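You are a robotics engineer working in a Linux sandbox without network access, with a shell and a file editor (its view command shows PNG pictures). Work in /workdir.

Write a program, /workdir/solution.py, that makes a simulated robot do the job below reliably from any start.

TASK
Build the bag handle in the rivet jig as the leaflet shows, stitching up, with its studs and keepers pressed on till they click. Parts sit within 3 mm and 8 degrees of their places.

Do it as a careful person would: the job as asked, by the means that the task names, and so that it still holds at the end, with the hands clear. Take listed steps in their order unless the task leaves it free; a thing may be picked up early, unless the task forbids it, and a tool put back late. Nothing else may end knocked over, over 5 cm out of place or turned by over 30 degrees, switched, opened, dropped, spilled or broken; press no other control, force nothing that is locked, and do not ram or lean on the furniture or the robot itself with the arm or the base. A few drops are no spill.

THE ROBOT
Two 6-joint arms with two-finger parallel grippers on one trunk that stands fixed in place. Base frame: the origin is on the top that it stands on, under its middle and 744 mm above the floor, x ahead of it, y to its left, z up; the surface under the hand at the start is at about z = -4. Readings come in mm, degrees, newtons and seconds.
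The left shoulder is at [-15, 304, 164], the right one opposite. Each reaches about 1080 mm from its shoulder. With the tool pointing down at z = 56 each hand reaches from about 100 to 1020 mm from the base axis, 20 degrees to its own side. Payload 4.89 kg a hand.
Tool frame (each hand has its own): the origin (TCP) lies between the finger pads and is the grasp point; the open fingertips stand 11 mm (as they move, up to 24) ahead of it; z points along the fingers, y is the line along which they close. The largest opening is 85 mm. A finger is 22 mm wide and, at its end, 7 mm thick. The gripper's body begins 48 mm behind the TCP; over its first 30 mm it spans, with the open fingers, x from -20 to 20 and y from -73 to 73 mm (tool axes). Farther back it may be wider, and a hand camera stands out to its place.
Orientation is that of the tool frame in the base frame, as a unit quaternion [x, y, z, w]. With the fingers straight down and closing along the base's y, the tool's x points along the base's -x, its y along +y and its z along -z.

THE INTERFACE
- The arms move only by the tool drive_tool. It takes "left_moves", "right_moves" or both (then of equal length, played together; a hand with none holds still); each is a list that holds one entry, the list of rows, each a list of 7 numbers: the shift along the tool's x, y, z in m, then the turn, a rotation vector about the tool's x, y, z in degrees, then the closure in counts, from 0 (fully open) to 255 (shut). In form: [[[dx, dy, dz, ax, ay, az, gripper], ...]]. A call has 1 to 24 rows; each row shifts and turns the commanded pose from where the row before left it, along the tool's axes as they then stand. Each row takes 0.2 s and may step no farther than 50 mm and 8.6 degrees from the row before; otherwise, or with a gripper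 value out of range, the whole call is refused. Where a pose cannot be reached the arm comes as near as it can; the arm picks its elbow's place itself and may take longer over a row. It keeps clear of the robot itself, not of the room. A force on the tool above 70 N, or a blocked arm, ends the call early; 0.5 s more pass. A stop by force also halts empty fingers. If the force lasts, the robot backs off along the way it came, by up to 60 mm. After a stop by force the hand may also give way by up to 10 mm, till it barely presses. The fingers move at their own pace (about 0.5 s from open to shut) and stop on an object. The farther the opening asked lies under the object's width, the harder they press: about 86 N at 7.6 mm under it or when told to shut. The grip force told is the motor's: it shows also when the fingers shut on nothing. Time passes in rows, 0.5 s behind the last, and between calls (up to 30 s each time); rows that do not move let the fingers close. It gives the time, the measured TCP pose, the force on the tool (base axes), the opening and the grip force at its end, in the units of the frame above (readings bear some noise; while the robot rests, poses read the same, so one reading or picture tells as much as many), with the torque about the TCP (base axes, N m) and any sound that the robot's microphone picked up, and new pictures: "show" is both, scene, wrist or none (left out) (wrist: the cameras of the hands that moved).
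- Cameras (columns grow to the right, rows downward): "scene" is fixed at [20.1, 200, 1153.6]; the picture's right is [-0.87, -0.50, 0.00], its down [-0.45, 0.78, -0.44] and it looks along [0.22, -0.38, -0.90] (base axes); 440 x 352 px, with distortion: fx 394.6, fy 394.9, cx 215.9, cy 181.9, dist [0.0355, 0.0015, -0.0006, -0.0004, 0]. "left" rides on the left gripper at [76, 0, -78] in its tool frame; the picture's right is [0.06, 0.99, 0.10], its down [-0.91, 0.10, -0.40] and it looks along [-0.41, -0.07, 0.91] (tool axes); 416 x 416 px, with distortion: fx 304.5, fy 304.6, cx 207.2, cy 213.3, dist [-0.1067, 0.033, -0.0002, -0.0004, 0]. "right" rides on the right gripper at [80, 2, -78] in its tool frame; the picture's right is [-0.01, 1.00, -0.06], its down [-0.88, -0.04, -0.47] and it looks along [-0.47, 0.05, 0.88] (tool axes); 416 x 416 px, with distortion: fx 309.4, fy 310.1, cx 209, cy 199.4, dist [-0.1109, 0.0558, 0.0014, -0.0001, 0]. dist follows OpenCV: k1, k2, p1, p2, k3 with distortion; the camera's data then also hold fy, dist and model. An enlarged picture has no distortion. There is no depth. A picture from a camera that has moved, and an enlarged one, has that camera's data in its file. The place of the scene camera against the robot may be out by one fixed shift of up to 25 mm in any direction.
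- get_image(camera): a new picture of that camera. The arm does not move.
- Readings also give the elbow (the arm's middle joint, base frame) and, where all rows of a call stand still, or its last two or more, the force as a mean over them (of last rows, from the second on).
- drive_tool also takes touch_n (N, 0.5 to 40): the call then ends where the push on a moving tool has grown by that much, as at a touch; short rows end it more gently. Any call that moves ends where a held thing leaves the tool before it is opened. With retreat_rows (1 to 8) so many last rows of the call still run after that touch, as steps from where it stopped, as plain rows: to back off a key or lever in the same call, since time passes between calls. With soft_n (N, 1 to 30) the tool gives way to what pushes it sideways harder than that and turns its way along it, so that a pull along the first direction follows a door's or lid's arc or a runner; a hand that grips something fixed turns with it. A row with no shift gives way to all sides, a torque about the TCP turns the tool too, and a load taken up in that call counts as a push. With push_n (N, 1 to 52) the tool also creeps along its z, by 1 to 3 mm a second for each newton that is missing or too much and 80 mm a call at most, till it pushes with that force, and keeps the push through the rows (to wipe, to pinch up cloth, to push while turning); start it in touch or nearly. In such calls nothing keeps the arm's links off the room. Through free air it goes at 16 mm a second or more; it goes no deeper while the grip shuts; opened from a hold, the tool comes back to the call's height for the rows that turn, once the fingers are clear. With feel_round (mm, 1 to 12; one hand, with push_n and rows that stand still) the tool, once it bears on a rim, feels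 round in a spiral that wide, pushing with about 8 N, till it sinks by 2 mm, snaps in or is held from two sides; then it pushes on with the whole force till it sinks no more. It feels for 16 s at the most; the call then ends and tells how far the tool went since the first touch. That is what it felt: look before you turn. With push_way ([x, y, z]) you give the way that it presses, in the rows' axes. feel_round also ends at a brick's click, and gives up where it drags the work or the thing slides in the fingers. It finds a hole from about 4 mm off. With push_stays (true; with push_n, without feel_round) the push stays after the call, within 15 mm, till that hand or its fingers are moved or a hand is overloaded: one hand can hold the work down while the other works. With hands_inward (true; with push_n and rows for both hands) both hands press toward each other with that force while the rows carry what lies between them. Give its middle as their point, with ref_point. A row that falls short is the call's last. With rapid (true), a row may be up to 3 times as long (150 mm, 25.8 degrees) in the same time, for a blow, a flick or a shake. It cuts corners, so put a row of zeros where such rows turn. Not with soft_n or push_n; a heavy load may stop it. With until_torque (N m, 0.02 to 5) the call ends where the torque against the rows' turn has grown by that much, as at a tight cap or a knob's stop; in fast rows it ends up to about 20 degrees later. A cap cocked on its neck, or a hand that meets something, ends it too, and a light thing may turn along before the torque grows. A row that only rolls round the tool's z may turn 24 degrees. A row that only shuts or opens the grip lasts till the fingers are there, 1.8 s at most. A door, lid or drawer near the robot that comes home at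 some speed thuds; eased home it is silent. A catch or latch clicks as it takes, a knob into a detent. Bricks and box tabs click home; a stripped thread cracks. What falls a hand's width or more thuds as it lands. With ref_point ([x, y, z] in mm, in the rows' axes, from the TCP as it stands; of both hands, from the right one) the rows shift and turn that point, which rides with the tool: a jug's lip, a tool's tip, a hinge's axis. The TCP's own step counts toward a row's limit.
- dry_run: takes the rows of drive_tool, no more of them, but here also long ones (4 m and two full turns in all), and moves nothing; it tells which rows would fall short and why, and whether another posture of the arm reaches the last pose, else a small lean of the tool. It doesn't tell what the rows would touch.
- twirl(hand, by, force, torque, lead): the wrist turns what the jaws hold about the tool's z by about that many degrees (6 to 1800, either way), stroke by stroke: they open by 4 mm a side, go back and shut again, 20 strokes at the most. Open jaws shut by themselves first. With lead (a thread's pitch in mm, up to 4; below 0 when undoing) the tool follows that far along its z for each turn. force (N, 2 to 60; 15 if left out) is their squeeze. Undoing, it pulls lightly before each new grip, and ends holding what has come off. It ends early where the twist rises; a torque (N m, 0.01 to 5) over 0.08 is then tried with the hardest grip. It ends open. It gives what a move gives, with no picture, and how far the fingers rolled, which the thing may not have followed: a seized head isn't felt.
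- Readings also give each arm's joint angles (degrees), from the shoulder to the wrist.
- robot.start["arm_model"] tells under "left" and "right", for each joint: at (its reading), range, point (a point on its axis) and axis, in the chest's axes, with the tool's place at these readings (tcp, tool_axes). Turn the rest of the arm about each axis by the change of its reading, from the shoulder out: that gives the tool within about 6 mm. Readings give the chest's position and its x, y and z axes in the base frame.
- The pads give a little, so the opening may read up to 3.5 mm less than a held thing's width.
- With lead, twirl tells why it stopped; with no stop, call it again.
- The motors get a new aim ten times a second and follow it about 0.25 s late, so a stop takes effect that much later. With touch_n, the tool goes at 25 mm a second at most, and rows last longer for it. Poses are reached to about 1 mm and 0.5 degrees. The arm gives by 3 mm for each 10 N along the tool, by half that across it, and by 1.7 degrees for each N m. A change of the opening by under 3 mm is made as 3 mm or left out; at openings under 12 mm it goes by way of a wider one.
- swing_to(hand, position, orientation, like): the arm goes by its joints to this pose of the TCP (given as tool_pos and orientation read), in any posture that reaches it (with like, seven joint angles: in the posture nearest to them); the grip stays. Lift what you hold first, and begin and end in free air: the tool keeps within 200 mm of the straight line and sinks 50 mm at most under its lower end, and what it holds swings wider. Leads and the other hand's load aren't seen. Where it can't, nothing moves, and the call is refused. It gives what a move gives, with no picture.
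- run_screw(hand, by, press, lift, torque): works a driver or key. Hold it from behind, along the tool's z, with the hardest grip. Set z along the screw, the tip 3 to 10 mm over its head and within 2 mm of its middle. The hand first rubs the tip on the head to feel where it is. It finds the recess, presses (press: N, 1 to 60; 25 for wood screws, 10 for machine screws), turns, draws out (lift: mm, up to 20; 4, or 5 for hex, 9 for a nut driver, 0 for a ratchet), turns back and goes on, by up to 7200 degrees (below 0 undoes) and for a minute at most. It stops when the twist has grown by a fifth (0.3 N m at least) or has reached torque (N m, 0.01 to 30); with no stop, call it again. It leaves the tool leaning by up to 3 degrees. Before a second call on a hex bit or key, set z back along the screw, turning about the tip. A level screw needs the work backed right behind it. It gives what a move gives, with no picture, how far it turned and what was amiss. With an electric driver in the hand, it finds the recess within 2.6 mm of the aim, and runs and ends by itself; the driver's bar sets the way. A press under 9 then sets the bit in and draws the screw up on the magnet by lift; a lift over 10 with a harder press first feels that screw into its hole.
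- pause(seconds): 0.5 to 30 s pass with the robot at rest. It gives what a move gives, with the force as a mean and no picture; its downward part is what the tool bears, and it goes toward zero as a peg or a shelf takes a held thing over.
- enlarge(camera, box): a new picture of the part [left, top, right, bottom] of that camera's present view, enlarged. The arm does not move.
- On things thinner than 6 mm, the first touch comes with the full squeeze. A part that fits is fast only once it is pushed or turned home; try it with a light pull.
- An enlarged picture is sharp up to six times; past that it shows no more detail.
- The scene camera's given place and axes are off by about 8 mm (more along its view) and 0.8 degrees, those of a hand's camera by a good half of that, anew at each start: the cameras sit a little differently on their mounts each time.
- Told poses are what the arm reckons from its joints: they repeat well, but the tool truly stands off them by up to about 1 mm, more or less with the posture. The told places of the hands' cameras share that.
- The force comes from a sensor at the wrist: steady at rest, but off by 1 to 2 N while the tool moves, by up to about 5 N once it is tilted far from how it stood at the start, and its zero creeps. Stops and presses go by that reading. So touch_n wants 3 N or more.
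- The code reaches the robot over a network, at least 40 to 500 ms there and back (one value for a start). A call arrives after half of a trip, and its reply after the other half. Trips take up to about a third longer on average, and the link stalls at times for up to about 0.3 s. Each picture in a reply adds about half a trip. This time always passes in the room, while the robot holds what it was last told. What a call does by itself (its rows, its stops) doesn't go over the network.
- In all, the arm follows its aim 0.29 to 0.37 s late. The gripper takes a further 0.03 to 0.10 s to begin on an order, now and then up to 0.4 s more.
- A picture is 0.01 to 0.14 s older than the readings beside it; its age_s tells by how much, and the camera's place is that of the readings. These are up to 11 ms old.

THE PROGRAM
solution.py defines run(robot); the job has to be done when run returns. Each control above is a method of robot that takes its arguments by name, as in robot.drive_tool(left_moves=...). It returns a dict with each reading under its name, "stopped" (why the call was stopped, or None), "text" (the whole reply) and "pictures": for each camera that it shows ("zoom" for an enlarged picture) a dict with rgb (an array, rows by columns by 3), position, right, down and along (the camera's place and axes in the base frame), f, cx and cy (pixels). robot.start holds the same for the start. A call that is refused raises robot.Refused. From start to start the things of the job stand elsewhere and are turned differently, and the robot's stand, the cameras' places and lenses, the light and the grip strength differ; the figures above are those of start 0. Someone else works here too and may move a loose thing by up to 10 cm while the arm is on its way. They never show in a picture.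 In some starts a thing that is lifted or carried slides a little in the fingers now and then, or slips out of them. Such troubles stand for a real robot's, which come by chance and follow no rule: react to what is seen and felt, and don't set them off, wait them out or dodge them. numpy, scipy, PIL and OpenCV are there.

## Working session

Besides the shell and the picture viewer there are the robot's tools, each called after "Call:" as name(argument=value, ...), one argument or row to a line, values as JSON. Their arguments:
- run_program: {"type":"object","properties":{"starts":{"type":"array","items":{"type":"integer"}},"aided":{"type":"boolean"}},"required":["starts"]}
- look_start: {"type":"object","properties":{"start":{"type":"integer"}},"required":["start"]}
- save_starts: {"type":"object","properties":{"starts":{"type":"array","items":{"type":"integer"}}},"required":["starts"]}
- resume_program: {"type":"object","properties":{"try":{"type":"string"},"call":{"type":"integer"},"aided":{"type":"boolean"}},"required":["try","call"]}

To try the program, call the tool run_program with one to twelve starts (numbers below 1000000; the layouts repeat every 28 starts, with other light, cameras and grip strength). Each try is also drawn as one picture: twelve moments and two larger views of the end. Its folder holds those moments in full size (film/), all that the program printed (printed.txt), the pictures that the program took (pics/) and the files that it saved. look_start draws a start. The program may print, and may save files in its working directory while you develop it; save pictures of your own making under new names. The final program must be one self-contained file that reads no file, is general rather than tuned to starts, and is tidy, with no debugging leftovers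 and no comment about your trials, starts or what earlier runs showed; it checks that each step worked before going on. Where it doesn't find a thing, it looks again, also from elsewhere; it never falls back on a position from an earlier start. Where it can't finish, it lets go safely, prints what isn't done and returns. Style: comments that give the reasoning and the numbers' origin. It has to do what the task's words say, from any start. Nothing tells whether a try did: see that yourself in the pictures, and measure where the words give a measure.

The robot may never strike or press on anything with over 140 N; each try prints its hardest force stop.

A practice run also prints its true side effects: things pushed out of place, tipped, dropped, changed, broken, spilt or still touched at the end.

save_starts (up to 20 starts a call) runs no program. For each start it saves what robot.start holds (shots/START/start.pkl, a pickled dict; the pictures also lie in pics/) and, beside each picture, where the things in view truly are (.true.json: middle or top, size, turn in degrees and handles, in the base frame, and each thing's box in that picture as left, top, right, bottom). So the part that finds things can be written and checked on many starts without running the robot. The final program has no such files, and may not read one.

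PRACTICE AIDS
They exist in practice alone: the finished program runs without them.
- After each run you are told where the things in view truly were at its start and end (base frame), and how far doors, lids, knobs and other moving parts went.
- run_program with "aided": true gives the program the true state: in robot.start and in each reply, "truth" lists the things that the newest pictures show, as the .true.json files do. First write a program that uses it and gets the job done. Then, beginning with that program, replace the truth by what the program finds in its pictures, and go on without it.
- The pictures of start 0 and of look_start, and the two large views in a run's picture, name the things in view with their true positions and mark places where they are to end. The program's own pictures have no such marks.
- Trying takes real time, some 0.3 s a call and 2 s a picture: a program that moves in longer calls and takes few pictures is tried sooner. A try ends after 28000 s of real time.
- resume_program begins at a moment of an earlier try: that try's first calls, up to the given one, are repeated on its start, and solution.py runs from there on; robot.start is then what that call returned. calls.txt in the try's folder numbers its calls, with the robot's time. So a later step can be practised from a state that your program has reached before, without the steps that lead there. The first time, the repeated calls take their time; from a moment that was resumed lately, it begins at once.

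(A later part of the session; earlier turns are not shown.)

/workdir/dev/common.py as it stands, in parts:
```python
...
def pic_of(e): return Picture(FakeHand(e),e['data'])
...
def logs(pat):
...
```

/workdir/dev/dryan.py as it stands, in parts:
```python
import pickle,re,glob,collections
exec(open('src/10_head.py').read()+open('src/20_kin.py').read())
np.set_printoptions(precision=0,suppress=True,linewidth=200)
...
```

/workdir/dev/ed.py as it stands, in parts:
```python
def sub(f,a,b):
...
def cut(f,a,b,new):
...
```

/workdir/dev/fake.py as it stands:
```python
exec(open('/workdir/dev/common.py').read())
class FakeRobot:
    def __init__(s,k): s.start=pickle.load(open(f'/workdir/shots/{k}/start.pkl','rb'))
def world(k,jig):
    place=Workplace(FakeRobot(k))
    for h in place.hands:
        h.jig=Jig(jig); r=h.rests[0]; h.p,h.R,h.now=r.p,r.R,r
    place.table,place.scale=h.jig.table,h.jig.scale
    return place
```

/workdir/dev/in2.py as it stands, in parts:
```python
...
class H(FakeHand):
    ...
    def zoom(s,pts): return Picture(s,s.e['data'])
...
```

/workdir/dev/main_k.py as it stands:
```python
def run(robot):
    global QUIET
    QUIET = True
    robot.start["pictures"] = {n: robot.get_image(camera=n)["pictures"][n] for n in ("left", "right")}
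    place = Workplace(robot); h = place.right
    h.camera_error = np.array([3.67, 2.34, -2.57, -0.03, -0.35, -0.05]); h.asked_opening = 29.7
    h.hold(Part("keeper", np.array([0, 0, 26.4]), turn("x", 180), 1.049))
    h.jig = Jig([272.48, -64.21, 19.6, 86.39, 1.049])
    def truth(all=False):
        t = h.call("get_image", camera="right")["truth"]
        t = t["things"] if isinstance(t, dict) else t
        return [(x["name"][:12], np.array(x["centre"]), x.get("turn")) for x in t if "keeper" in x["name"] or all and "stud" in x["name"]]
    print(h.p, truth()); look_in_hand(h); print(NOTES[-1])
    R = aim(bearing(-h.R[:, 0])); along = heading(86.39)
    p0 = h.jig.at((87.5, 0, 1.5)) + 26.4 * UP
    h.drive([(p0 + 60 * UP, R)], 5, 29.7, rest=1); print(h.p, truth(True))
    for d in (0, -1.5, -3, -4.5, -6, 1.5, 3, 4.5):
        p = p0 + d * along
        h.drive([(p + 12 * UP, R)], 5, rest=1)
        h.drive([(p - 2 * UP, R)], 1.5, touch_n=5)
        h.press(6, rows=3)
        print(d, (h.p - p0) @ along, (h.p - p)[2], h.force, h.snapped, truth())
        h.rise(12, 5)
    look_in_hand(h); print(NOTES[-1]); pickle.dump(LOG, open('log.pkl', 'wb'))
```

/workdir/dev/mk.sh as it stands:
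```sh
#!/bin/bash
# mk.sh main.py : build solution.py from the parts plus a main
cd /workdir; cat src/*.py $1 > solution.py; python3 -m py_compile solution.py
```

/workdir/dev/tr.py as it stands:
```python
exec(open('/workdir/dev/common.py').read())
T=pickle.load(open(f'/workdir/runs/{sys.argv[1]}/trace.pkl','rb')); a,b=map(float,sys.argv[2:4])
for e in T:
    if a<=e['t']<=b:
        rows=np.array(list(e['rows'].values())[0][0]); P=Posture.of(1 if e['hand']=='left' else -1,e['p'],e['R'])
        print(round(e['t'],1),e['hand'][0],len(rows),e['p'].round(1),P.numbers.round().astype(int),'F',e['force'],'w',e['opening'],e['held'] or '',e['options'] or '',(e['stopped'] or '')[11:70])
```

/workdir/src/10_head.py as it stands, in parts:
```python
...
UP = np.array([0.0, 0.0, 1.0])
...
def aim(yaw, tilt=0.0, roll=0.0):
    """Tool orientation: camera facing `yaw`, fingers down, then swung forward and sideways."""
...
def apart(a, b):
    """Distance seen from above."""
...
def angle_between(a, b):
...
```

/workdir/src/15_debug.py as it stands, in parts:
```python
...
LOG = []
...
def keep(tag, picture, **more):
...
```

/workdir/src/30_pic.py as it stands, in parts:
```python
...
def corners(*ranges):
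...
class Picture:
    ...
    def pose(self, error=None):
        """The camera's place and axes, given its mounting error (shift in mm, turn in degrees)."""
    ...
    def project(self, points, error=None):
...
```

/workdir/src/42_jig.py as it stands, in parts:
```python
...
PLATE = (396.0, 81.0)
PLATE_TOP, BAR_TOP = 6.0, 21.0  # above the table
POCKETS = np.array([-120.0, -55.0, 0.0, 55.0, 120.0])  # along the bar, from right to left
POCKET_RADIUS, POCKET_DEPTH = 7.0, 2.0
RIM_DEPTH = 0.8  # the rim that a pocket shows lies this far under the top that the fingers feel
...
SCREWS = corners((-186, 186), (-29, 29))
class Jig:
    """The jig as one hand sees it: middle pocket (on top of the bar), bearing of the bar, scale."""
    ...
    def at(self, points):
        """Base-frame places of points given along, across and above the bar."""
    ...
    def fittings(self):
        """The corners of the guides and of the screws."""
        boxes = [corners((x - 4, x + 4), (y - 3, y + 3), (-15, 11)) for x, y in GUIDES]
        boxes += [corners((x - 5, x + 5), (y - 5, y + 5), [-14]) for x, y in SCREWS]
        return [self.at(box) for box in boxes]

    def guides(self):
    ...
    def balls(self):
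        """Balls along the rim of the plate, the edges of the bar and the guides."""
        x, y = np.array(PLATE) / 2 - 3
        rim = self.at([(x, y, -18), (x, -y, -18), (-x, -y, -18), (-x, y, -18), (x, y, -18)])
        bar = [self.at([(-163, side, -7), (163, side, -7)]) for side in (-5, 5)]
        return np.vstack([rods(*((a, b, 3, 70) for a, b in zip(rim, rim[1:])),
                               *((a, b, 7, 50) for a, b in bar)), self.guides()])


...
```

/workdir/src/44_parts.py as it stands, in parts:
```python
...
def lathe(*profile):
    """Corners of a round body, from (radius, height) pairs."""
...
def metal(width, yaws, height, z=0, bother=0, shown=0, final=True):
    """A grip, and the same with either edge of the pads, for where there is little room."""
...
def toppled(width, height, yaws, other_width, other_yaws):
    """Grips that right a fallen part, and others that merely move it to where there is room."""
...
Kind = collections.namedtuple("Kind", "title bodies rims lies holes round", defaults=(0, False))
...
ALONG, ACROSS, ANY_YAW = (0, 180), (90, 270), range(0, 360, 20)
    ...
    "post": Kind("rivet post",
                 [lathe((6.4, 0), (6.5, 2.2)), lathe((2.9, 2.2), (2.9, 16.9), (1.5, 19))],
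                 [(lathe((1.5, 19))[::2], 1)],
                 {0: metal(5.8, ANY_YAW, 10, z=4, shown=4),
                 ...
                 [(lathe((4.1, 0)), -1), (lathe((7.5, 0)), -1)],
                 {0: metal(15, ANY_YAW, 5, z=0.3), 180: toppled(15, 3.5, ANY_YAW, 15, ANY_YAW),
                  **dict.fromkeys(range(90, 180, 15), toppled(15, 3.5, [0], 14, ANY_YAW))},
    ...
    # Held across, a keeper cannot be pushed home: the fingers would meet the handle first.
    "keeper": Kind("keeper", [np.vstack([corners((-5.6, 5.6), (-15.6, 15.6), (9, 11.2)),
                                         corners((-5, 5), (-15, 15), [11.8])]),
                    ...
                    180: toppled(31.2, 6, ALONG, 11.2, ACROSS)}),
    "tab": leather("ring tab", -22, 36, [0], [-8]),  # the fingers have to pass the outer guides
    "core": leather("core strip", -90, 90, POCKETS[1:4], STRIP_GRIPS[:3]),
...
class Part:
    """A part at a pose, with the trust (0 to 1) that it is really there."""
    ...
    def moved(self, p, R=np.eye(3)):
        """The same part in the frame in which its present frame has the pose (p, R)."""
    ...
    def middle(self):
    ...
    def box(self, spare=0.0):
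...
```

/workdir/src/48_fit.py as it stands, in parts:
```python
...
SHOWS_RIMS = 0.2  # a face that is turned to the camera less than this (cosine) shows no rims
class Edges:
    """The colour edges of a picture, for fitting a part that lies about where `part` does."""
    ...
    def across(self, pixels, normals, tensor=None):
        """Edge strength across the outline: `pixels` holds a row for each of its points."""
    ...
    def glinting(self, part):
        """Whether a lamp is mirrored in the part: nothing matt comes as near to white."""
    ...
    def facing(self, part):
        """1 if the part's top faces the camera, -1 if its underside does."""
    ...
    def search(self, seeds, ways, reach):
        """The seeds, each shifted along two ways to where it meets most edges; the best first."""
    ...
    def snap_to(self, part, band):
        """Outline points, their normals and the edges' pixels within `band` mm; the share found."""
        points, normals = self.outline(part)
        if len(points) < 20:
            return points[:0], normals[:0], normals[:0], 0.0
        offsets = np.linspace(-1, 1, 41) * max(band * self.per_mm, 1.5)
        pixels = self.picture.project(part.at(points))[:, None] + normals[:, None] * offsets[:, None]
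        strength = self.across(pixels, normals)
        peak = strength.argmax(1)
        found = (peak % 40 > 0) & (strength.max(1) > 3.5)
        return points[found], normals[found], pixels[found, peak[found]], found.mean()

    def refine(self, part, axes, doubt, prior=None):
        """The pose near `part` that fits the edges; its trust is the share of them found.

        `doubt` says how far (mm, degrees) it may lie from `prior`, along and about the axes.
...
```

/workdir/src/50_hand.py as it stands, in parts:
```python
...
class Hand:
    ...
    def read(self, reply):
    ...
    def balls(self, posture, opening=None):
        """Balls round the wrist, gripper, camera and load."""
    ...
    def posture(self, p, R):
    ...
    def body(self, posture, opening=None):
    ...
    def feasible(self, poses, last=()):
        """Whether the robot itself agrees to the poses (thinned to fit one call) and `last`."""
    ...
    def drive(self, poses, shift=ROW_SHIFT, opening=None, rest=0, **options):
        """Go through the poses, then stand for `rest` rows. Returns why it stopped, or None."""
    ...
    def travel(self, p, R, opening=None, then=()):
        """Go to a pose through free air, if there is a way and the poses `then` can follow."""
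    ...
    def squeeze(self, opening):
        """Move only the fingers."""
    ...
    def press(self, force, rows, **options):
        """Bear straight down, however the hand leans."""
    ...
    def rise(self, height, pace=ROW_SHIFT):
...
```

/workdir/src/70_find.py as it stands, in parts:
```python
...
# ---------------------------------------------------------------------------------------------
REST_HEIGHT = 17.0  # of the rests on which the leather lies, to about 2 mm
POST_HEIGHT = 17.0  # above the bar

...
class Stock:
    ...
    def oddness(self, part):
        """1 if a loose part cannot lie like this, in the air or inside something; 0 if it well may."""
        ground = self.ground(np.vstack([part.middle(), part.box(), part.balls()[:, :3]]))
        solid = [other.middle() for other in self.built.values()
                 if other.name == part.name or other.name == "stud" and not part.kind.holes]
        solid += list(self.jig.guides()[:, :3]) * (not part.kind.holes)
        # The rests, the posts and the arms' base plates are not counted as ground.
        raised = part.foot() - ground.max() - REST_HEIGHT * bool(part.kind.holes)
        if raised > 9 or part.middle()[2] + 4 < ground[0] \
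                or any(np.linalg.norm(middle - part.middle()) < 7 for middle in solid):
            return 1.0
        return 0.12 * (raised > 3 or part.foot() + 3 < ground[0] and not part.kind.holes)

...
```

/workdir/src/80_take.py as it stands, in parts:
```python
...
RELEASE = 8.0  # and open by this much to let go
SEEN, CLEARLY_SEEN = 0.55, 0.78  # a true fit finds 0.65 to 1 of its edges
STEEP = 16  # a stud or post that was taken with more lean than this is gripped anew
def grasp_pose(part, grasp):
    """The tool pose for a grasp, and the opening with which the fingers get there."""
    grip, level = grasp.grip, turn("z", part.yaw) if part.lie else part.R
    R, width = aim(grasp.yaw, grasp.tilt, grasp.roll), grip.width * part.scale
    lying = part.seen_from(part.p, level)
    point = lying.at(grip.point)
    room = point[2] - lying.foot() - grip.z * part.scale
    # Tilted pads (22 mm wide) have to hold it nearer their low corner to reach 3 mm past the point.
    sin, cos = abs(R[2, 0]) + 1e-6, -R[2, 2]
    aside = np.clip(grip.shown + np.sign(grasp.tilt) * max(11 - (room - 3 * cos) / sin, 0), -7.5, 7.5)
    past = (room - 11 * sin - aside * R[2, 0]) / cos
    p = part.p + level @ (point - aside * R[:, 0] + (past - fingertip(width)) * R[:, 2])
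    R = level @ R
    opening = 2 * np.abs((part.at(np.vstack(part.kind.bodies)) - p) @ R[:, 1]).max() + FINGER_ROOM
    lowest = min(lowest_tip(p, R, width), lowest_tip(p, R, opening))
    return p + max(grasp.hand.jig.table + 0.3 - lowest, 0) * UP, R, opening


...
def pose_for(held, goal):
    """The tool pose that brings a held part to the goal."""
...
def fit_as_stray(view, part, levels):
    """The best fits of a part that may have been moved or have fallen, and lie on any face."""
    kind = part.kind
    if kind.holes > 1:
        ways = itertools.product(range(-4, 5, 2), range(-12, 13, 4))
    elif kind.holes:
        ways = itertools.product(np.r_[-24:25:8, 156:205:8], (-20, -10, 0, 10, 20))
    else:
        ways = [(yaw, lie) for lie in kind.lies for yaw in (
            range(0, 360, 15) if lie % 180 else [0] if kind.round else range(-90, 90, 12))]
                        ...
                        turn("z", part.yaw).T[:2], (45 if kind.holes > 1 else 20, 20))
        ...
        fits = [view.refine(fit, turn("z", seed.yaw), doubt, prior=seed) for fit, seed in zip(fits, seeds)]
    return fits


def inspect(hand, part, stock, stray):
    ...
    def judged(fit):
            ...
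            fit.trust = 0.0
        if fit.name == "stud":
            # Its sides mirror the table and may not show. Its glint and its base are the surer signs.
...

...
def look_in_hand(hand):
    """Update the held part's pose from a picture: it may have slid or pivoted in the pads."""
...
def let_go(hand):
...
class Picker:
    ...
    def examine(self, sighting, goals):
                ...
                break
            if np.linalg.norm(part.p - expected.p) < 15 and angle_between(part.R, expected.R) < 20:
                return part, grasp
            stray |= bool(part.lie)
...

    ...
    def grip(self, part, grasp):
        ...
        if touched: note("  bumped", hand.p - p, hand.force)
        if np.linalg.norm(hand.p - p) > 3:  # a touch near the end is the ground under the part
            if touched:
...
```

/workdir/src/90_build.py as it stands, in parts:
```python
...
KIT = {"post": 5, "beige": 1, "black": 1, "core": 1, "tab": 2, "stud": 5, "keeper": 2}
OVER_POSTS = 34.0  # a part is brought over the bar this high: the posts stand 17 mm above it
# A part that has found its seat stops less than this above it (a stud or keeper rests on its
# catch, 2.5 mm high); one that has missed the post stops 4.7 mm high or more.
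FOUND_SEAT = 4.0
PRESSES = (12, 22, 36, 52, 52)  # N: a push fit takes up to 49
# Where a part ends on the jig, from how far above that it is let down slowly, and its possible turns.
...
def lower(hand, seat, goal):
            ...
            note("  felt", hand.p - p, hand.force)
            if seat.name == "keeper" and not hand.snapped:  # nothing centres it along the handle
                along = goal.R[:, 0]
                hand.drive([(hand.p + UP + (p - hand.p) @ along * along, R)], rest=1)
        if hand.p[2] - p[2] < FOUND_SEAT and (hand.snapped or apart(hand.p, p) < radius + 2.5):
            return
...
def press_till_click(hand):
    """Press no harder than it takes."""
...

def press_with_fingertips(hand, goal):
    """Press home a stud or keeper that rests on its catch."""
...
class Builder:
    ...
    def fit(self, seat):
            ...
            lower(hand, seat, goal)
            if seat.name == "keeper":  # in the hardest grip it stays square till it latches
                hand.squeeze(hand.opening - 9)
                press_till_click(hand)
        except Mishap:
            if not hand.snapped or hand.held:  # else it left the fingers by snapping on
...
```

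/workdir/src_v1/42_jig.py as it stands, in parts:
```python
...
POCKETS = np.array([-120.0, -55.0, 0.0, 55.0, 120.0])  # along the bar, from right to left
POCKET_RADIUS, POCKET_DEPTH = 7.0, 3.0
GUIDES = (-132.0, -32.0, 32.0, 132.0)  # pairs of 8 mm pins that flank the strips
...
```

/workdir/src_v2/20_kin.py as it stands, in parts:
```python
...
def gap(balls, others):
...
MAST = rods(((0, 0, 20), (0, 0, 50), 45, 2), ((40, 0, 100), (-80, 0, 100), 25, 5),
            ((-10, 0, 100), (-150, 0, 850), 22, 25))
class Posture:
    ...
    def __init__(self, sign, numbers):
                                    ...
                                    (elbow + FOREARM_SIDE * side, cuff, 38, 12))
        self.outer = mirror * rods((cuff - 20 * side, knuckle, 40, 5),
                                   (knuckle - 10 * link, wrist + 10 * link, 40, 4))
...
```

Call:
run_program(
  starts=[11,10,2],
  aided=true,
)

```text
start 11: the program ran to its end; ended at 208 s after 125 calls; force stops 0; side effects: none; picture: runs/029_start11/film.png
truly, at the start (base frame, mm): beige lining strip middle [244.0, 264.0, 15.0], turned 163.0 degrees; red core strip middle [291.0, 384.0, 15.0], turned 139.0 degrees; stitched black top strip middle [267.0, 321.0, 15.0], turned -22.0 degrees; brown ring tab middle [186.0, -417.0, 16.0], turned -92.0 degrees; brown ring tab middle [249.0, -433.0, 16.0], turned -94.0 degrees; brass rivet post middle [359.0, -242.0, 6.0], turned -162.0 degrees; brass rivet post middle [343.0, -120.0, 6.0], turned 164.0 degrees; brass rivet post middle [424.0, -112.0, 6.0], turned 51.0 degrees; brass rivet post middle [177.0, -13.0, 6.0], turned -125.0 degrees; brass keeper middle [380.0, -322.0, 2.0], turned 71.0 degrees; brass keeper middle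 [443.0, -451.0, 2.0], turned 151.0 degrees; silver dome stud middle [370.0, -163.0, 3.0], turned -95.0 degrees; silver dome stud middle [342.0, -38.0, 3.0], turned -76.0 degrees; silver dome stud middle [197.0, -318.0, 3.0], turned 68.0 degrees; silver dome stud middle [204.0, -34.0, 3.0], turned -172.0 degrees; leaflet middle [613.0, -159.0, 135.0], turned -103.0 degrees
truly, at the end (base frame, mm): beige lining strip middle [244.0, 264.0, 15.0], turned 163.0 degrees; red core strip middle [291.0, 384.0, 15.0], turned 139.0 degrees; stitched black top strip middle [267.0, 321.0, 15.0], turned -22.0 degrees; brass rivet post middle [121.0, -149.0, 6.0], turned 62.0 degrees; brass rivet post middle [359.0, -242.0, 6.0], turned -162.0 degrees; brass rivet post middle [343.0, -120.0, 6.0], turned 164.0 degrees; brass rivet post middle [424.0, -112.0, 6.0], turned 51.0 degrees; brass rivet post middle [177.0, -13.0, 6.0], turned -125.0 degrees; brass keeper middle [380.0, -322.0, 2.0], turned 71.0 degrees; silver dome stud middle [370.0, -163.0, 3.0], turned -95.0 degrees; silver dome stud middle [342.0, -38.0, 3.0], turned -76.0 degrees; silver dome stud middle [197.0, -318.0, 3.0], turned 68.0 degrees; silver dome stud middle [204.0, -34.0, 3.0], turned -172.0 degrees; leather rest middle [267.0, 321.0, 5.0], turned -112.0 degrees; leaflet middle [613.0, -159.0, 135.0], turned -103.0 degrees
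left 1.049 felt bar, bar, plate, table [ 0.01  0.11  1.24 -1.07] true table -1.8 w 0.0
right 1.049 felt bar, bar, plate, table [-0.3  -0.3   0.73 -1.28] true table -1.7 w 0.0

start 10: the program ran to its end; ended at 205 s after 122 calls; force stops 0; side effects: none; picture: runs/029_start10/film.png
truly, at the start (base frame, mm): beige lining strip middle [310.0, 463.0, 12.0], turned -172.0 degrees; red core strip middle [302.0, 521.0, 12.0], turned 0.0 degrees; stitched black top strip middle [307.0, 398.0, 12.0], turned 3.0 degrees; brown ring tab middle [106.0, -92.0, 13.0], turned -66.0 degrees; brass rivet post middle [353.0, 229.0, 2.0], turned -72.0 degrees; brass keeper middle [413.0, 142.0, -1.0], turned -77.0 degrees; silver dome stud middle [381.0, -67.0, 0.0], turned 93.0 degrees; silver dome stud middle [535.0, -240.0, 0.0], turned 63.0 degrees; silver dome stud middle [405.0, 74.0, 0.0], turned 103.0 degrees; leaflet middle [609.0, 124.0, 132.0], turned -81.0 degrees
truly, at the end (base frame, mm): beige lining strip middle [310.0, 463.0, 12.0], turned -172.0 degrees; red core strip middle [302.0, 521.0, 12.0], turned 0.0 degrees; stitched black top strip middle [307.0, 398.0, 12.0], turned 3.0 degrees; brown ring tab middle [106.0, -92.0, 13.0], turned -66.0 degrees; brown ring tab middle [167.0, -78.0, 13.0], turned -111.0 degrees; brass rivet post middle [353.0, 229.0, 2.0], turned -72.0 degrees; brass rivet post middle [427.0, -182.0, 2.0], turned -105.0 degrees; brass rivet post middle [368.0, -99.0, 2.0], turned 115.0 degrees; brass keeper middle [208.0, -290.0, -1.0], turned 119.0 degrees; brass keeper middle [413.0, 142.0, -1.0], turned -77.0 degrees; silver dome stud middle [355.0, -271.0, 0.0], turned 20.0 degrees; silver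 dome stud middle [381.0, -67.0, 0.0], turned 93.0 degrees; silver dome stud middle [405.0, 74.0, 0.0], turned 103.0 degrees; silver dome stud middle [253.0, -169.0, 0.0], turned 179.0 degrees; tab rest middle [132.0, -77.0, 2.0], turned -66.0 degrees; leather rest middle [306.0, 462.0, 2.0], turned -86.0 degrees
left 0.925 felt bar, bar, plate, table [-0.01 -0.01  0.86 -0.79] true table -0.8 w 0.0
right 0.925 felt bar, bar, plate, table [-0.01  0.09  0.86 -0.99] true table -0.8 w 0.0

start 2: the program ran to its end; ended at 179 s after 121 calls; force stops 0; side effects: none; picture: runs/029_start2/film.png
truly, at the start (base frame, mm): stitched black top strip middle [464.0, 376.0, 20.0], turned -174.0 degrees; red core strip middle [467.0, 432.0, 20.0], turned 1.0 degrees; beige lining strip middle [462.0, 313.0, 20.0], turned 177.0 degrees; brown ring tab middle [249.0, -215.0, 19.0], turned -93.0 degrees; brown ring tab middle [314.0, -210.0, 19.0], turned -99.0 degrees; brass rivet post middle [159.0, -118.0, 10.0], turned -139.0 degrees; brass rivet post middle [516.0, -146.0, 10.0], turned 62.0 degrees; brass rivet post middle [240.0, -8.0, 10.0], turned -135.0 degrees; brass rivet post middle [216.0, 43.0, 10.0], turned -1.0 degrees; brass keeper middle [359.0, -263.0, 6.0], turned 83.0 degrees; silver dome stud middle [464.0, 117.0, 6.0], turned 97.0 degrees; silver dome stud middle [385.0, -37.0, 6.0], turned -23.0 degrees; silver dome stud middle [425.0, 51.0, 6.0], turned 13.0 degrees; silver dome stud middle [383.0, -228.0, 6.0], turned 171.0 degrees; leaflet middle [654.0, -23.0, 125.0], turned -95.0 degrees; leather rest middle [462.0, 375.0, 9.0], turned -94.0 degrees
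truly, at the end (base frame, mm): stitched black top strip middle [464.0, 376.0, 20.0], turned -174.0 degrees; red core strip middle [467.0, 432.0, 20.0], turned 1.0 degrees; beige lining strip middle [462.0, 313.0, 20.0], turned 177.0 degrees; brown ring tab middle [249.0, -215.0, 19.0], turned -93.0 degrees; brown ring tab middle [314.0, -210.0, 19.0], turned -99.0 degrees; brass rivet post middle [159.0, -118.0, 10.0], turned -139.0 degrees; brass rivet post middle [516.0, -146.0, 10.0], turned 62.0 degrees; brass rivet post middle [240.0, -8.0, 10.0], turned -135.0 degrees; brass rivet post middle [216.0, 43.0, 10.0], turned -1.0 degrees; brass rivet post middle [204.0, -321.0, 10.0], turned 98.0 degrees; brass keeper middle [359.0, -263.0, 6.0], turned 83.0 degrees; brass keeper middle [136.0, -180.0, 6.0], turned 57.0 degrees; silver dome stud middle [111.0, 11.0, 6.0], turned 100.0 degrees; silver dome stud middle [464.0, 117.0, 6.0], turned 97.0 degrees; silver dome stud middle [385.0, -37.0, 6.0], turned -23.0 degrees; silver dome stud middle [425.0, 51.0, 6.0], turned 13.0 degrees
left 1.07 felt bar, bar, plate, table [ 0.04 -0.16  0.98 -1.2 ] true table -2.1 w 0.0
right 1.07 felt bar, bar, plate, table [-0.54 -0.74  0.31 -1.47] true table -2.3 w 0.0
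```

```bash
cd /workdir && python3 - <<'EOF'
s=open('dev/main_k.py').read()
i=s.index("    h.drive([(p0 + 60")
s=s[:i]+'''    for yaw in (0, 180):
      R = aim(86.39 - yaw)
      for up in (20, 60):
        for sx in (120 if yaw == 0 else 55,):
            h.travel(p0 + 60 * UP, R); h.drive([(p0 + up * UP, R)], rest=2)
            goal = Part("stud", h.jig.at((sx, 0, 10.5 + 0.6)), np.eye(3), 1.049)
            view = Edges(keep("check", h.zoom(goal.box(8))), goal)
            found = view.refine(view.search([goal], goal.R.T[:2], (3, 3))[0], goal.R, (3, 3, 0.1, .1, .1, .1))
            LOG[-1]["fit"] = (found.name, found.p, found.R, found.scale, found.trust)
            look_in_hand(h)
            print(yaw, up, "stud", found.p - goal.p, round(found.trust, 2), "tool", h.p, "keeper seen", h.held.moved(h.p, h.R).middle(), truth())
    pickle.dump(LOG, open('log.pkl', 'wb'))
'''
s=s.replace("26.4]), turn","27.5]), turn")
open('dev/main_k2.py','w').write(s)
EOF
dev/mk.sh dev/main_k2.py
```

```text
(no output)
```

Call:
resume_program(
  try="026_start11",
  call=594,
  aided=true,
)

```text
start 11: the program ran to its end; ended at 1239 s after 29 calls; force stops 0; side effects: bh keeper1 is still touched; picture: runs/030_start11/film.png
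truly, at the start (base frame, mm): beige lining strip middle [244.0, 264.0, 15.0], turned 163.0 degrees; red core strip middle [291.0, 384.0, 15.0], turned 139.0 degrees; stitched black top strip middle [267.0, 321.0, 15.0], turned -22.0 degrees; brown ring tab middle [186.0, -417.0, 16.0], turned -92.0 degrees; brown ring tab middle [249.0, -433.0, 16.0], turned -94.0 degrees; brass rivet post middle [359.0, -242.0, 6.0], turned -162.0 degrees; brass rivet post middle [343.0, -120.0, 6.0], turned 164.0 degrees; brass rivet post middle [424.0, -112.0, 6.0], turned 51.0 degrees; brass rivet post middle [177.0, -13.0, 6.0], turned -125.0 degrees; brass keeper middle [380.0, -322.0, 2.0], turned 71.0 degrees; brass keeper middle [443.0, -451.0, 2.0], turned 151.0 degrees; silver dome stud middle [370.0, -163.0, 3.0], turned -95.0 degrees; silver dome stud middle [342.0, -38.0, 3.0], turned -76.0 degrees; silver dome stud middle [197.0, -318.0, 3.0], turned 68.0 degrees; silver dome stud middle [204.0, -34.0, 3.0], turned -172.0 degrees; leaflet middle [613.0, -159.0, 135.0], turned -103.0 degrees
truly, at the end (base frame, mm): stitched black top strip middle [273.0, -66.0, 29.0], turned -94.0 degrees; brown ring tab middle [283.0, 83.0, 25.0], turned 86.0 degrees; brass keeper middle [268.0, -157.0, 27.0], turned 86.0 degrees; brass keeper middle [278.0, 26.0, 86.0], turned 86.0 degrees; silver dome stud middle [273.0, -65.0, 38.0], turned -72.0 degrees; silver dome stud middle [269.0, -122.0, 38.0], turned -68.0 degrees; silver dome stud middle [276.0, -7.0, 38.0], turned -78.0 degrees; silver dome stud middle [280.0, 61.0, 38.0], turned 122.0 degrees; leather rest middle [267.0, 321.0, 5.0], turned -112.0 degrees; leaflet middle [613.0, -159.0, 135.0], turned -103.0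 degrees
[278.2  26.9  60.3] [('brass keeper', array([279.,  30.,  39.]), None)]
held 0 [-0.91 -0.16 27.51] [-0.91 -0.16  0.01] [-0.04  0.26  0.12] trust 0.88 0.88 w 33.7
0 20 stud [-0.35 -0.6   0.01] 0.83 tool [278.2  27.4  67.5] keeper seen [278.25  28.25  46.14] [('brass keeper', array([279.,  29.,  46.]), None)]
0 60 stud [-0.55 -1.55 -0.  ] 0.45 tool [278.3  27.4 106.7] keeper seen [278.13  27.91  85.32] [('brass keeper', array([278.,  29.,  85.]), None)]
180 20 stud [0.03 0.11 0.  ] 0.85 tool [278.3  27.5  67.9] keeper seen [278.24  26.92  46.29] [('brass keeper', array([279.,  26.,  46.]), None)]
180 60 stud [-0.31  0.31 -0.  ] 0.44 tool [278.1  27.4 107.9] keeper seen [278.25  26.64  86.05] [('brass keeper', array([278.,  26.,  86.]), None)]
```

```bash
cd /workdir && tail -9 runs/026_start11/calls.txt; python3 - <<'EOF'
s=open('/workdir/dev/main_k.py').read()
i=s.index("    for d in (0")
s=s[:i]+'''    p = p0 - 5 * along
    h.drive([(p + 12 * UP, R)], 5, rest=1)
    h.drive([(p - 2 * UP, R)], 1.5, touch_n=5)
    h.squeeze(h.opening - 9)
    print(h.p, h.force, truth())
    for f in (12, 22, 36, 52):
        h.press(f, rows=6, soft_n=1.5)
        print(f, h.p, angle_between(h.R, R), h.force, h.snapped, h.reply["stopped"], truth())
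        if h.snapped: break
    let_go(h); h.rise(40); print(truth(True))
'''
open('/workdir/dev/main_k3.py','w').write(s)
EOF
dev/mk.sh dev/main_k3.py
```

```text
676 1364.4 s drive_tool
677 1366.7 s drive_tool
678 1369.0 s drive_tool
679 1371.3 s drive_tool
680 1373.7 s drive_tool
681 1375.7 s drive_tool
682 1377.0 s drive_tool
683 1377.5 s dry_run
684 1381.8 s drive_tool
```

Call:
resume_program(
  try="026_start11",
  call=594,
  aided=true,
)

```text
start 11: the program ran to its end; ended at 1237 s after 20 calls; force stops 0; side effects: none; picture: runs/031_start11/film.png
truly, at the start (base frame, mm): beige lining strip middle [244.0, 264.0, 15.0], turned 163.0 degrees; red core strip middle [291.0, 384.0, 15.0], turned 139.0 degrees; stitched black top strip middle [267.0, 321.0, 15.0], turned -22.0 degrees; brown ring tab middle [186.0, -417.0, 16.0], turned -92.0 degrees; brown ring tab middle [249.0, -433.0, 16.0], turned -94.0 degrees; brass rivet post middle [359.0, -242.0, 6.0], turned -162.0 degrees; brass rivet post middle [343.0, -120.0, 6.0], turned 164.0 degrees; brass rivet post middle [424.0, -112.0, 6.0], turned 51.0 degrees; brass rivet post middle [177.0, -13.0, 6.0], turned -125.0 degrees; brass keeper middle [380.0, -322.0, 2.0], turned 71.0 degrees; brass keeper middle [443.0, -451.0, 2.0], turned 151.0 degrees; silver dome stud middle [370.0, -163.0, 3.0], turned -95.0 degrees; silver dome stud middle [342.0, -38.0, 3.0], turned -76.0 degrees; silver dome stud middle [197.0, -318.0, 3.0], turned 68.0 degrees; silver dome stud middle [204.0, -34.0, 3.0], turned -172.0 degrees; leaflet middle [613.0, -159.0, 135.0], turned -103.0 degrees
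truly, at the end (base frame, mm): red core strip middle [273.0, -64.0, 25.0], turned 86.0 degrees; stitched black top strip middle [273.0, -66.0, 29.0], turned -94.0 degrees; brown ring tab middle [264.0, -211.0, 25.0], turned -95.0 degrees; brown ring tab middle [283.0, 83.0, 25.0], turned 86.0 degrees; brass keeper middle [279.0, 26.0, 27.0], turned -93.0 degrees; silver dome stud middle [273.0, -65.0, 38.0], turned -73.0 degrees; silver dome stud middle [276.0, -7.0, 38.0], turned -79.0 degrees; silver dome stud middle [281.0, 61.0, 38.0], turned 121.0 degrees; leather rest middle [267.0, 321.0, 5.0], turned -112.0 degrees; leaflet middle [613.0, -159.0, 135.0], turned -103.0 degrees
[278.2  26.9  60.3] [('brass keeper', array([279.,  30.,  39.]), None)]
held 0 [-0.45 -0.1  26.96] [-0.45 -0.1   0.56] [ 0.01  0.22 -0.06] trust 0.87 0.87 w 33.7
[278.1  27.5 107.3] [('brass keeper', array([278.,  29.,  85.]), None), ('silver dome ', array([273., -65.,  38.]), None), ('silver dome ', array([276.,  -7.,  38.]), None), ('silver dome ', array([280.,  61.,  38.]), None)]
[278.1  23.2  50.6] [-0.9  2.6  1.1] [('brass keeper', array([278.,  25.,  29.]), None)]
12 [278.2  23.6  50.3] 0.26609081174896176 [-0.6  0.6 10.7] False None [('brass keeper', array([279.,  25.,  28.]), None)]
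22 [278.6  23.7  50.1] 0.477792167608194 [-1.6 -1.  20.8] False None [('brass keeper', array([279.,  26.,  28.]), None)]
36 [278.6  24.3  48.8] 0.26609081174896176 [-2.8 -0.9 35.6] True None [('brass keeper', array([279.,  26.,  27.]), None)]
[('brass keeper', array([279.,  26.,  27.]), None), ('silver dome ', array([273., -65.,  38.]), None), ('silver dome ', array([276.,  -7.,  38.]), None), ('silver dome ', array([281.,  61.,  38.]), None)]
```

```bash
cd /workdir && cat > solution.py <<'EOF'
def run(robot):
    for i in range(2):
        t = robot.get_image(camera="right")["truth"]
        t = t["things"] if isinstance(t, dict) else t
        print([(x["name"][:12], x["centre"]) for x in t if "keeper" in x["name"] or "stitch" in x["name"]])
        robot.drive_tool(right_moves=[[[0,0,0,0,0,0,120]]*3+[[0,0,-0.02,0,0,0,120]]*3])
EOF
```

```text
(no output)
```

Call:
resume_program(
  try="026_start11",
  call=679,
  aided=true,
)

```text
start 11: the program ran to its end; ended at 1378 s after 4 calls; force stops 0; side effects: none; picture: runs/032_start11/film.png
truly, at the start (base frame, mm): beige lining strip middle [244.0, 264.0, 15.0], turned 163.0 degrees; red core strip middle [291.0, 384.0, 15.0], turned 139.0 degrees; stitched black top strip middle [267.0, 321.0, 15.0], turned -22.0 degrees; brown ring tab middle [186.0, -417.0, 16.0], turned -92.0 degrees; brown ring tab middle [249.0, -433.0, 16.0], turned -94.0 degrees; brass rivet post middle [359.0, -242.0, 6.0], turned -162.0 degrees; brass rivet post middle [343.0, -120.0, 6.0], turned 164.0 degrees; brass rivet post middle [424.0, -112.0, 6.0], turned 51.0 degrees; brass rivet post middle [177.0, -13.0, 6.0], turned -125.0 degrees; brass keeper middle [380.0, -322.0, 2.0], turned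 71.0 degrees; brass keeper middle [443.0, -451.0, 2.0], turned 151.0 degrees; silver dome stud middle [370.0, -163.0, 3.0], turned -95.0 degrees; silver dome stud middle [342.0, -38.0, 3.0], turned -76.0 degrees; silver dome stud middle [197.0, -318.0, 3.0], turned 68.0 degrees; silver dome stud middle [204.0, -34.0, 3.0], turned -172.0 degrees; leaflet middle [613.0, -159.0, 135.0], turned -103.0 degrees
truly, at the end (base frame, mm): stitched black top strip middle [273.0, -63.0, 29.0], turned -94.0 degrees; brown ring tab middle [282.0, 84.0, 25.0], turned 86.0 degrees; brass keeper middle [279.0, 28.0, 27.0], turned -94.0 degrees; silver dome stud middle [273.0, -64.0, 38.0], turned -73.0 degrees; silver dome stud middle [276.0, -6.0, 38.0], turned -78.0 degrees; silver dome stud middle [281.0, 62.0, 38.0], turned 122.0 degrees; leather rest middle [267.0, 321.0, 5.0], turned -112.0 degrees; leaflet middle [613.0, -159.0, 135.0], turned -103.0 degrees
[('stitched bla', [274.0, -63.0, 29.0]), ('brass keeper', [279.0, 29.0, 27.0])]
[('stitched bla', [273.0, -63.0, 29.0]), ('brass keeper', [279.0, 28.0, 27.0])]
```

```bash
cd /workdir && grep -A7 "MISHAP the beige" runs/026_start11/notes.txt | cut -c1-150; grep -A7 "MISHAP the rivet post could" runs/026_start12/notes.txt | cut -c1-150; python3 dev/tr.py 026_start11 432 439 | cut -c1-150;  python3 dev/tr.py 026_start12 331 338| cut -c1-150; grep -B4 -A1 "MISHAP the ring tab" runs/026_start12/notes.txt | cut -c1-150; cat > /tmp/q.py <<'EOF'
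exec(open('/workdir/dev/fake.py').read())
W=world(0,[0,0,0,0,1])
for run,t in (('026_start11',438.4),('026_start12',336.9)):
    T=pickle.load(open(f'/workdir/runs/{run}/trace.pkl','rb'))
    e=[x for x in T if abs(x['t']-t)<0.06][0]; o=[x for x in T if x['t']<t and x['hand']!=e['hand']][-1]
    h=getattr(W,e['hand']); P=h.posture(e['p'],e['R']); O=h.other.posture(o['p'],o['R']); O.body=h.other.body(O)
    hand=h.balls(P,e['opening']); arm=np.vstack([hand,P.middle])
    d=cdist(hand[:,:3],P.inner[:,:3])-hand[:,3:]-P.inner[:,3]; i,j=np.unravel_index(d.argmin(),d.shape)
    print(P.numbers, gap(hand,P.inner),(i,j),gap(hand[7:-9],P.middle),gap(arm,MAST),gap(arm,O.body))
EOF
python3 /tmp/q.py
```

```text
MISHAP the beige strip could not be got between the fingers [243.2 264.4  38.5] 438.4
view 53 left [343.37 183.35 291.97] 1126 t 453.6
view 54 left [380.75 383.94 329.27] 975 t 458.7
hover beige 1.0 [243.49 264.45  13.7 ] right 0 25 0 (0, 0, 0) t 468.6
inspect 55 beige [243.37 264.31  13.4 ] [-0.12 -0.15 -0.3 ] yaw -0.07 slant 0.0 trust 0.99 0.99 stray
  grip [0.13 0.19 0.1 ] w -0.22 18.6 [ 0.  -0.4  1. ] [-0.03  0.22 21.5 ]
held 56 [ 0.1  -0.3  21.51] [ 0.13 -0.3   0.02] [ 0.01  0.28 -0.17] trust 0.97 0.97 w 26.0
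check 57 post [ 0.1  -0.36  0.3 ] turn 0.41 0.4 trust 0.87
MISHAP the rivet post could not be got between the fingers [ 198.9 -210.4   24.9] 336.9
view 42 left [ 238.53 -166.99  160.78] 1224 t 367.6
view 43 left [ 161.45 -110.9   192.26] 1182 t 373.4
hover post 1.0 [ 195.19 -210.82   -6.91] right 0 5.8 4 (120, 0, 0) t 385.2
inspect 44 post [ 195.33 -210.86   -6.96] [ 0.14 -0.04 -0.05] yaw 0.0 slant 0.0 trust 0.97 0.97 stray
  grip [0.31 0.26 2.65] w 0.16 93.2 [-0.3  0.   0.9] [ 4.25 -0.24 30.28]
held 45 [ 4.31 -0.05 30.54] [ 0.06 -0.    0.26] [-0.02 -0.23 -0.  ] trust 1.0 1.0 w 5.7
held 46 [ 4.19 -0.07 30.57] [-0.13 -0.02  0.03] [-0.07 -0.07 -0.  ] trust 0.95 0.95 w 5.7
432.8 l 14 [244.9 267.2  91.8] [ -6 201 334   0  90 -11] F [ 0.  -0.4  0.1] w 36.7   
436.4 l 9 [244.2 263.9  53.4] [ -6 200 295   0  90 -10] F [ 0.  -0.7  0.3] w 36.7  {'touch_n': 8} 
438.4 l 4 [243.2 264.4  38.5] [ -6 198 280   0  90 -10] F [ 0.  -0.2 -0.3] w 36.7  {'touch_n': 6} 
331.5 r 6 [ 202.  -208.4   75.7] [-24 215 318   0  90  14] F [-0.4  1.2 -0.5] w 34.1   
335.0 r 9 [ 199.  -211.7   38.6] [-24 213 281   0  90  14] F [-0.9  0.7  0.2] w 22.9  {'touch_n': 8} 
336.9 r 4 [ 198.9 -210.4   24.9] [-24 212 267   0  90  14] F [ 0.1  1.3 -0.4] w 23.1  {'touch_n': 6} 
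hover tab 0.87 [ 281.7  -424.8     8.39] left -8 25 0 (0, 0, 0) t 639.8
inspect 70 tab [ 281.87 -424.55    8.84] [0.17 0.24 0.44] yaw -0.08 slant 4.59 trust 0.86 0.86 
   >> 645.6 stopped in row 4 (left hand): touch
  bumped [0.17 0.63 3.11] [ 0.1 -0.2  0.4]
MISHAP the ring tab could not be got between the fingers [ 284.3 -414.9   33. ] 645.6
view 71 right [ 279.73 -437.9   201.96] 1220 t 663.7
[ -6.31 198.24 280.5    0.23  89.88 -10.37] 38.047564415059355 (np.int64(15), np.int64(6)) 132.59435595281536 223.39674995227335 93.72720665057506
[-24.14 212.32 266.9    0.04  89.89  13.93] 40.1647044879561 (np.int64(15), np.int64(6)) 153.90618361636672 181.09309300435123 439.68841151224285
```

```bash
cd /workdir && cat dev/ed.py && cat > /tmp/e.py <<'EOF'
exec(open('/workdir/dev/ed.py').read())
sub('42_jig.py','PLATE_TOP, BAR_TOP = 6.0, 21.0','PLATE_TOP, BAR_TOP = 8.0, 22.0')
sub('42_jig.py','POCKET_DEPTH = 7.0, 2.0','POCKET_DEPTH = 7.0, 3.0')
sub('42_jig.py','(-15, 11))','(-14, 11))')
sub('42_jig.py','[-14]) for x, y in SCREWS','[-13]) for x, y in SCREWS')
sub('42_jig.py','[(x, y, -18), (x, -y, -18), (-x, -y, -18), (-x, y, -18), (x, y, -18)]','[(x, y, -17), (x, -y, -17), (-x, -y, -17), (-x, y, -17), (x, y, -17)]')
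sub('70_find.py','REST_HEIGHT = 17.0','REST_HEIGHT = 18.0')
sub('70_find.py','POST_HEIGHT = 17.0','POST_HEIGHT = 16.0')
sub('90_build.py','the posts stand 17 mm','the posts stand 16 mm')
sub('48_fit.py','''        strength = self.across(pixels, normals)
        peak = strength.argmax(1)
        found = (peak % 40 > 0) & (strength.max(1) > 3.5)
        return points[found], normals[found], pixels[found, peak[found]], found.mean()
''','''        strength = self.across(pixels, normals)
        peak = strength.argmax(1)
        edges = pixels[range(len(peak)), peak]
        # An edge has to stand out of the grain, and run along the outline to within 30 degrees.
        crossing = self.across(edges[:, None], normals[:, ::-1] * (1, -1))[:, 0]
        found = (peak % 40 > 0) & (strength.max(1) > np.maximum(3.5, 1.7 * crossing))
        return points[found], normals[found], edges[found], found.mean()
''')
EOF
python3 /tmp/e.py; cat > dev/dims2.py <<'EOF'
exec(open('/workdir/dev/common.py').read())
G=collections.defaultdict(list)
for s,log in logs('02[06]*'):
    n=collections.Counter()
    for i,e in enumerate(log):
        if e['tag']=='hover' and 'fit' in e and e['fit'][0] in ('post','stud','keeper') and not e.get('stray') and e['fit'][4]>0.85:
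            f=Part(*e['fit']); n[f.name]+=1
            if f.lie or n[f.name]>3: continue
            P=pic_of(e); cam=P.pose()[0]; m=f.middle(); z=Jig(e['jig']).table-0.1
            f=f.moved((m-cam)*(z-f.p[2])/(m-cam)[2]); E=Edges(P,f)
            pts,nn,edges,_=E.snap_to(f,0.6)
            def miss(x):
                k=np.array([x[2],x[3] if f.name=='keeper' else x[2],x[4]])
                return ((P.project(f.at(pts*k)+(x[0],x[1],0))-edges)*nn).sum(1)/E.per_mm
            r=optimize.least_squares(miss,[0,0,1,1,1],loss='cauchy',f_scale=0.1)
            G[f.name].append([*r.x[2:],np.median(abs(r.fun)),r.x[:2]@P.tool_R[:2,0]])
for k,v in G.items(): print(k,len(v),np.round(np.median(v,0),3).tolist(),np.round(np.std(v,0),3).tolist())
EOF
python3 dev/dims2.py
```

```text
def sub(f,a,b):
    f='/workdir/src/'+f; s=open(f).read(); assert s.count(a)==1,(f,a,s.count(a)); open(f,'w').write(s.replace(a,b))
def cut(f,a,b,new):
    f='/workdir/src/'+f; s=open(f).read(); assert s.count(a)==1,(f,a,s.count(a)); i=s.index(a); j=s.index(b,i) if b else len(s); open(f,'w').write(s[:i]+new+s[j:])
post 24 [0.999, 1.0, 1.019, 0.037, 0.062] [0.004, 1.042, 0.022, 0.012, 0.038]
stud 18 [1.004, 1.0, 0.964, 0.044, 0.051] [0.008, 0.545, 0.088, 0.02, 0.106]
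keeper 13 [1.023, 1.017, 0.958, 0.048, -0.263] [0.026, 0.008, 0.159, 0.008, 0.138]
```

```bash
cd /workdir && cat > /tmp/e.py <<'EOF'
exec(open('/workdir/dev/ed.py').read())
cut('44_parts.py','    "keeper": Kind(','    "tab": leather','''    "keeper": Kind("keeper", [np.vstack([corners((-5.8, 5.8), (-15.8, 15.8), (9, 11)),
                                         corners((-5.2, 5.2), (-15.2, 15.2), [11.6])]),
                              corners((-5.8, 5.8), (-15.8, -13.2), (0, 9)),
                              corners((-5.8, 5.8), (13.2, 15.8), (0, 9))], [],
                   {0: metal(32, ALONG, 8, z=3) + metal(12, ACROSS, 10, 6.5, 45, final=False),
                    90: toppled(32, 6, [0], 11.6, ACROSS),
                    180: toppled(32, 6, ALONG, 12, ACROSS)}),
''')
sub('44_parts.py','(2.9, 16.9), (1.5, 19))]','(2.9, 17.1), (1.5, 19.2))]')
sub('44_parts.py','lathe((1.5, 19))[::2]','lathe((1.5, 19.2))[::2]')
sub('44_parts.py','metal(15, ANY_YAW, 5, z=0.3)','metal(15, ANY_YAW, 5, z=0.7)')
sub('80_take.py','grasp.hand.jig.table + 0.3 - lowest','grasp.hand.jig.table + 0.7 - lowest')
sub('80_take.py','SEEN, CLEARLY_SEEN = 0.55, 0.78  # a true fit finds 0.65 to 1 of its edges','SEEN, CLEARLY_SEEN = 0.53, 0.72  # a true fit finds 0.6 to 1 of its edges, a false one about 0.3')
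cut('80_take.py','        if fit.name == "stud":','        return fit','''        if fit.name == "stud" and view.facing(fit) > -SHOWS_RIMS:
            # Seen from its top, its sides mirror the table and may not show; but it always glints.
            fit.trust += 0.12 * view.facing(fit) - 0.2 * (not view.glinting(fit))
''')
cut('70_find.py','        solid += list(self.jig.guides()','        # The rests, the posts','''        solid += [box.mean(0) for box in self.jig.fittings() if not part.kind.holes]
''')
sub('70_find.py','any(np.linalg.norm(middle - part.middle()) < 7 for middle in solid)','any(apart(middle, part.middle()) < 7 for middle in solid)')
sub('20_kin.py','(cuff - 20 * side, knuckle, 40, 5)','(cuff - 28 * side, knuckle, 40, 5)')
sub('80_take.py','''            if np.linalg.norm(part.p - expected.p) < 15 and angle_between(part.R, expected.R) < 20:
''','''            if np.linalg.norm(part.p - expected.p) < 15 and angle_between(part.R, expected.R) < 20 \\
                    and grasp.hand.feasible([grasp_pose(part, grasp)[:2]]):
''')
sub('80_take.py','if np.linalg.norm(hand.p - p) > 3:  #','if np.linalg.norm(hand.p - p) > 3.8:  #')
sub('90_build.py','''# catch, 2.5 mm high); one that has missed the post stops 4.7 mm high or more.
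FOUND_SEAT = 4.0
PRESSES = (12, 22, 36, 52, 52)''','''# catch, 1.5 mm high); one that has missed the post stops 4 mm high or more.
FOUND_SEAT = 3.5
PRESSES = (12, 22, 32, 42, 50, 52)''')
sub('90_build.py','''def press_with_fingertips(''','''def press_in_grip(hand, goal):
    """Press a keeper home. In the hardest grip it stays square till it latches."""
    hand.squeeze(hand.opening - 9)
    p, R = pose_for(hand.held, goal)
    # It latches within 3 mm of its place on the top strip, which has 1.5 mm of play either way.
    for shift in (0, -2.5, 2.5, 0):
        hand.drive([(hand.p + 4 * UP, R), (p + 5 * UP + shift * goal.R[:, 0], R)], 2, rest=1)
        hand.drive([(hand.p - 6 * UP, R)], 1.5, touch_n=5)
        press_till_click(hand)
        if hand.snapped:
            break


def press_with_fingertips(''')
sub('90_build.py','''            if seat.name == "keeper":  # in the hardest grip it stays square till it latches
                hand.squeeze(hand.opening - 9)
                press_till_click(hand)
''','''            if seat.name == "keeper" and not hand.snapped:
                press_in_grip(hand, goal)
''')
sub('90_build.py','''            if seat.name == "keeper" and not hand.snapped:  # nothing centres it along the handle
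                along = goal.R[:, 0]
                hand.drive([(hand.p + UP + (p - hand.p) @ along * along, R)], rest=1)
''','')
EOF
python3 /tmp/e.py; dev/mk.sh dev/main_y.py; OMP_NUM_THREADS=1 OPENBLAS_NUM_THREADS=1 python3 dev/studs2.py 2>/dev/null; cat >> dev/studs3.py <<'EOF'
print('TRUST')
for k in G: print(k,np.percentile([g[2] for g in G[k]],[0,2,5,50,90,95,98,100]))
EOF
python3 dev/studs3.py | sed -n '1,21p;/strong neg/,$p' | cut -c1-75
```

```text
198 0.93 84 0.71 True [0.86 0.85 0.85 0.82 0.79]
199 0.83 152 -0.59 False [0.83 0.83 0.83 0.8  0.77]
200 0.78 152 -0.58 False [0.83 0.8  0.77 0.74 0.69]
202 0.96 83 0.73 True [0.88 0.88 0.87 0.85 0.77]
203 0.74 4 0.92 True [0.63 0.63 0.63 0.63 0.62]
204 0.97 148 -1.0 True [0.97 0.97 0.97 0.97 0.97]
205 1.0 160 -1.0 False [1.   1.   0.99 0.97 0.96]
206 0.97 121 -0.84 True [0.98 0.97 0.96 0.93 0.85]
207 0.81 90 0.44 True [0.76 0.76 0.76 0.72 0.71]
208 0.84 152 -0.54 False [0.87 0.85 0.83 0.79 0.75]
209 0.78 88 0.44 True [0.73 0.73 0.73 0.72 0.67]
210 0.81 126 -0.1 True [0.87 0.82 0.79 0.78 0.64]
211 0.91 15 0.99 True [0.81 0.79 0.79 0.77 0.71]
212 0.76 120 -0.04 True [0.79 0.77 0.77 0.74 0.63]
214 0.83 118 -0.02 True [0.86 0.85 0.83 0.77 0.64]
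217 0.89 122 -0.54 True [0.89 0.89 0.89 0.83 0.77]
222 0.42 121 -0.27 False [0.52 0.43 0.42 0.33 0.29]
223 0.93 121 -0.78 True [0.97 0.95 0.91 0.84 0.81]
224 0.69 108 0.12 True [0.71 0.69 0.64 0.58 0.54]
266 0.92 123 -0.94 False [0.95 0.93 0.9  0.88 0.81]
267 0.93 122 -0.58 True [0.97 0.95 0.89 0.85 0.81]
strong neg
026_start26 118 -0.09 2 1.0 True [0.79 0.79 0.78 0.73 0.67]
026_start26 157 0.76 8 0.99 True [0.77 0.77 0.76 0.72 0.71]
021_start27 95 0.42 156 0.0 False [0.62 0.62 0.62 0.62 0.56]
026_start26 175 0.41 119 -0.0 False [0.71 0.62 0.6  0.58 0.56]
026_start26 121 0.43 108 -0.01 False [0.73 0.65 0.59 0.56 0.51]
026_start26 220 0.4 105 0.01 False [0.69 0.62 0.59 0.54 0.44]
026_start26 144 0.36 101 0.01 False [0.6  0.56 0.54 0.46 0.44]
026_start26 216 0.35 104 0.06 False [0.63 0.54 0.54 0.47 0.38]
026_start26 150 0.33 90 -0.0 False [0.57 0.53 0.53 0.5  0.49]
026_start26 98 0.33 88 -0.08 False [0.6  0.55 0.53 0.5  0.42]
026_start26 154 0.41 121 -0.26 False [0.63 0.55 0.51 0.43 0.37]
021_start27 104 0.3 108 -0.01 False [0.55 0.5  0.5  0.49 0.45]
026_start26 114 0.5 82 -0.02 True [0.58 0.54 0.5  0.45 0.44]
026_start26 196 0.3 104 -0.0 False [0.51 0.5  0.5  0.5  0.45]
TRUST
up [0.64 0.65 0.74 0.9  1.04 1.07 1.08 1.1 ]
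neg [-0.09  0.05  0.1   0.3   0.41  0.43  0.47  0.76]
fallen [0.42 0.53 0.69 0.84 0.97 0.97 0.99 1.  ]
```

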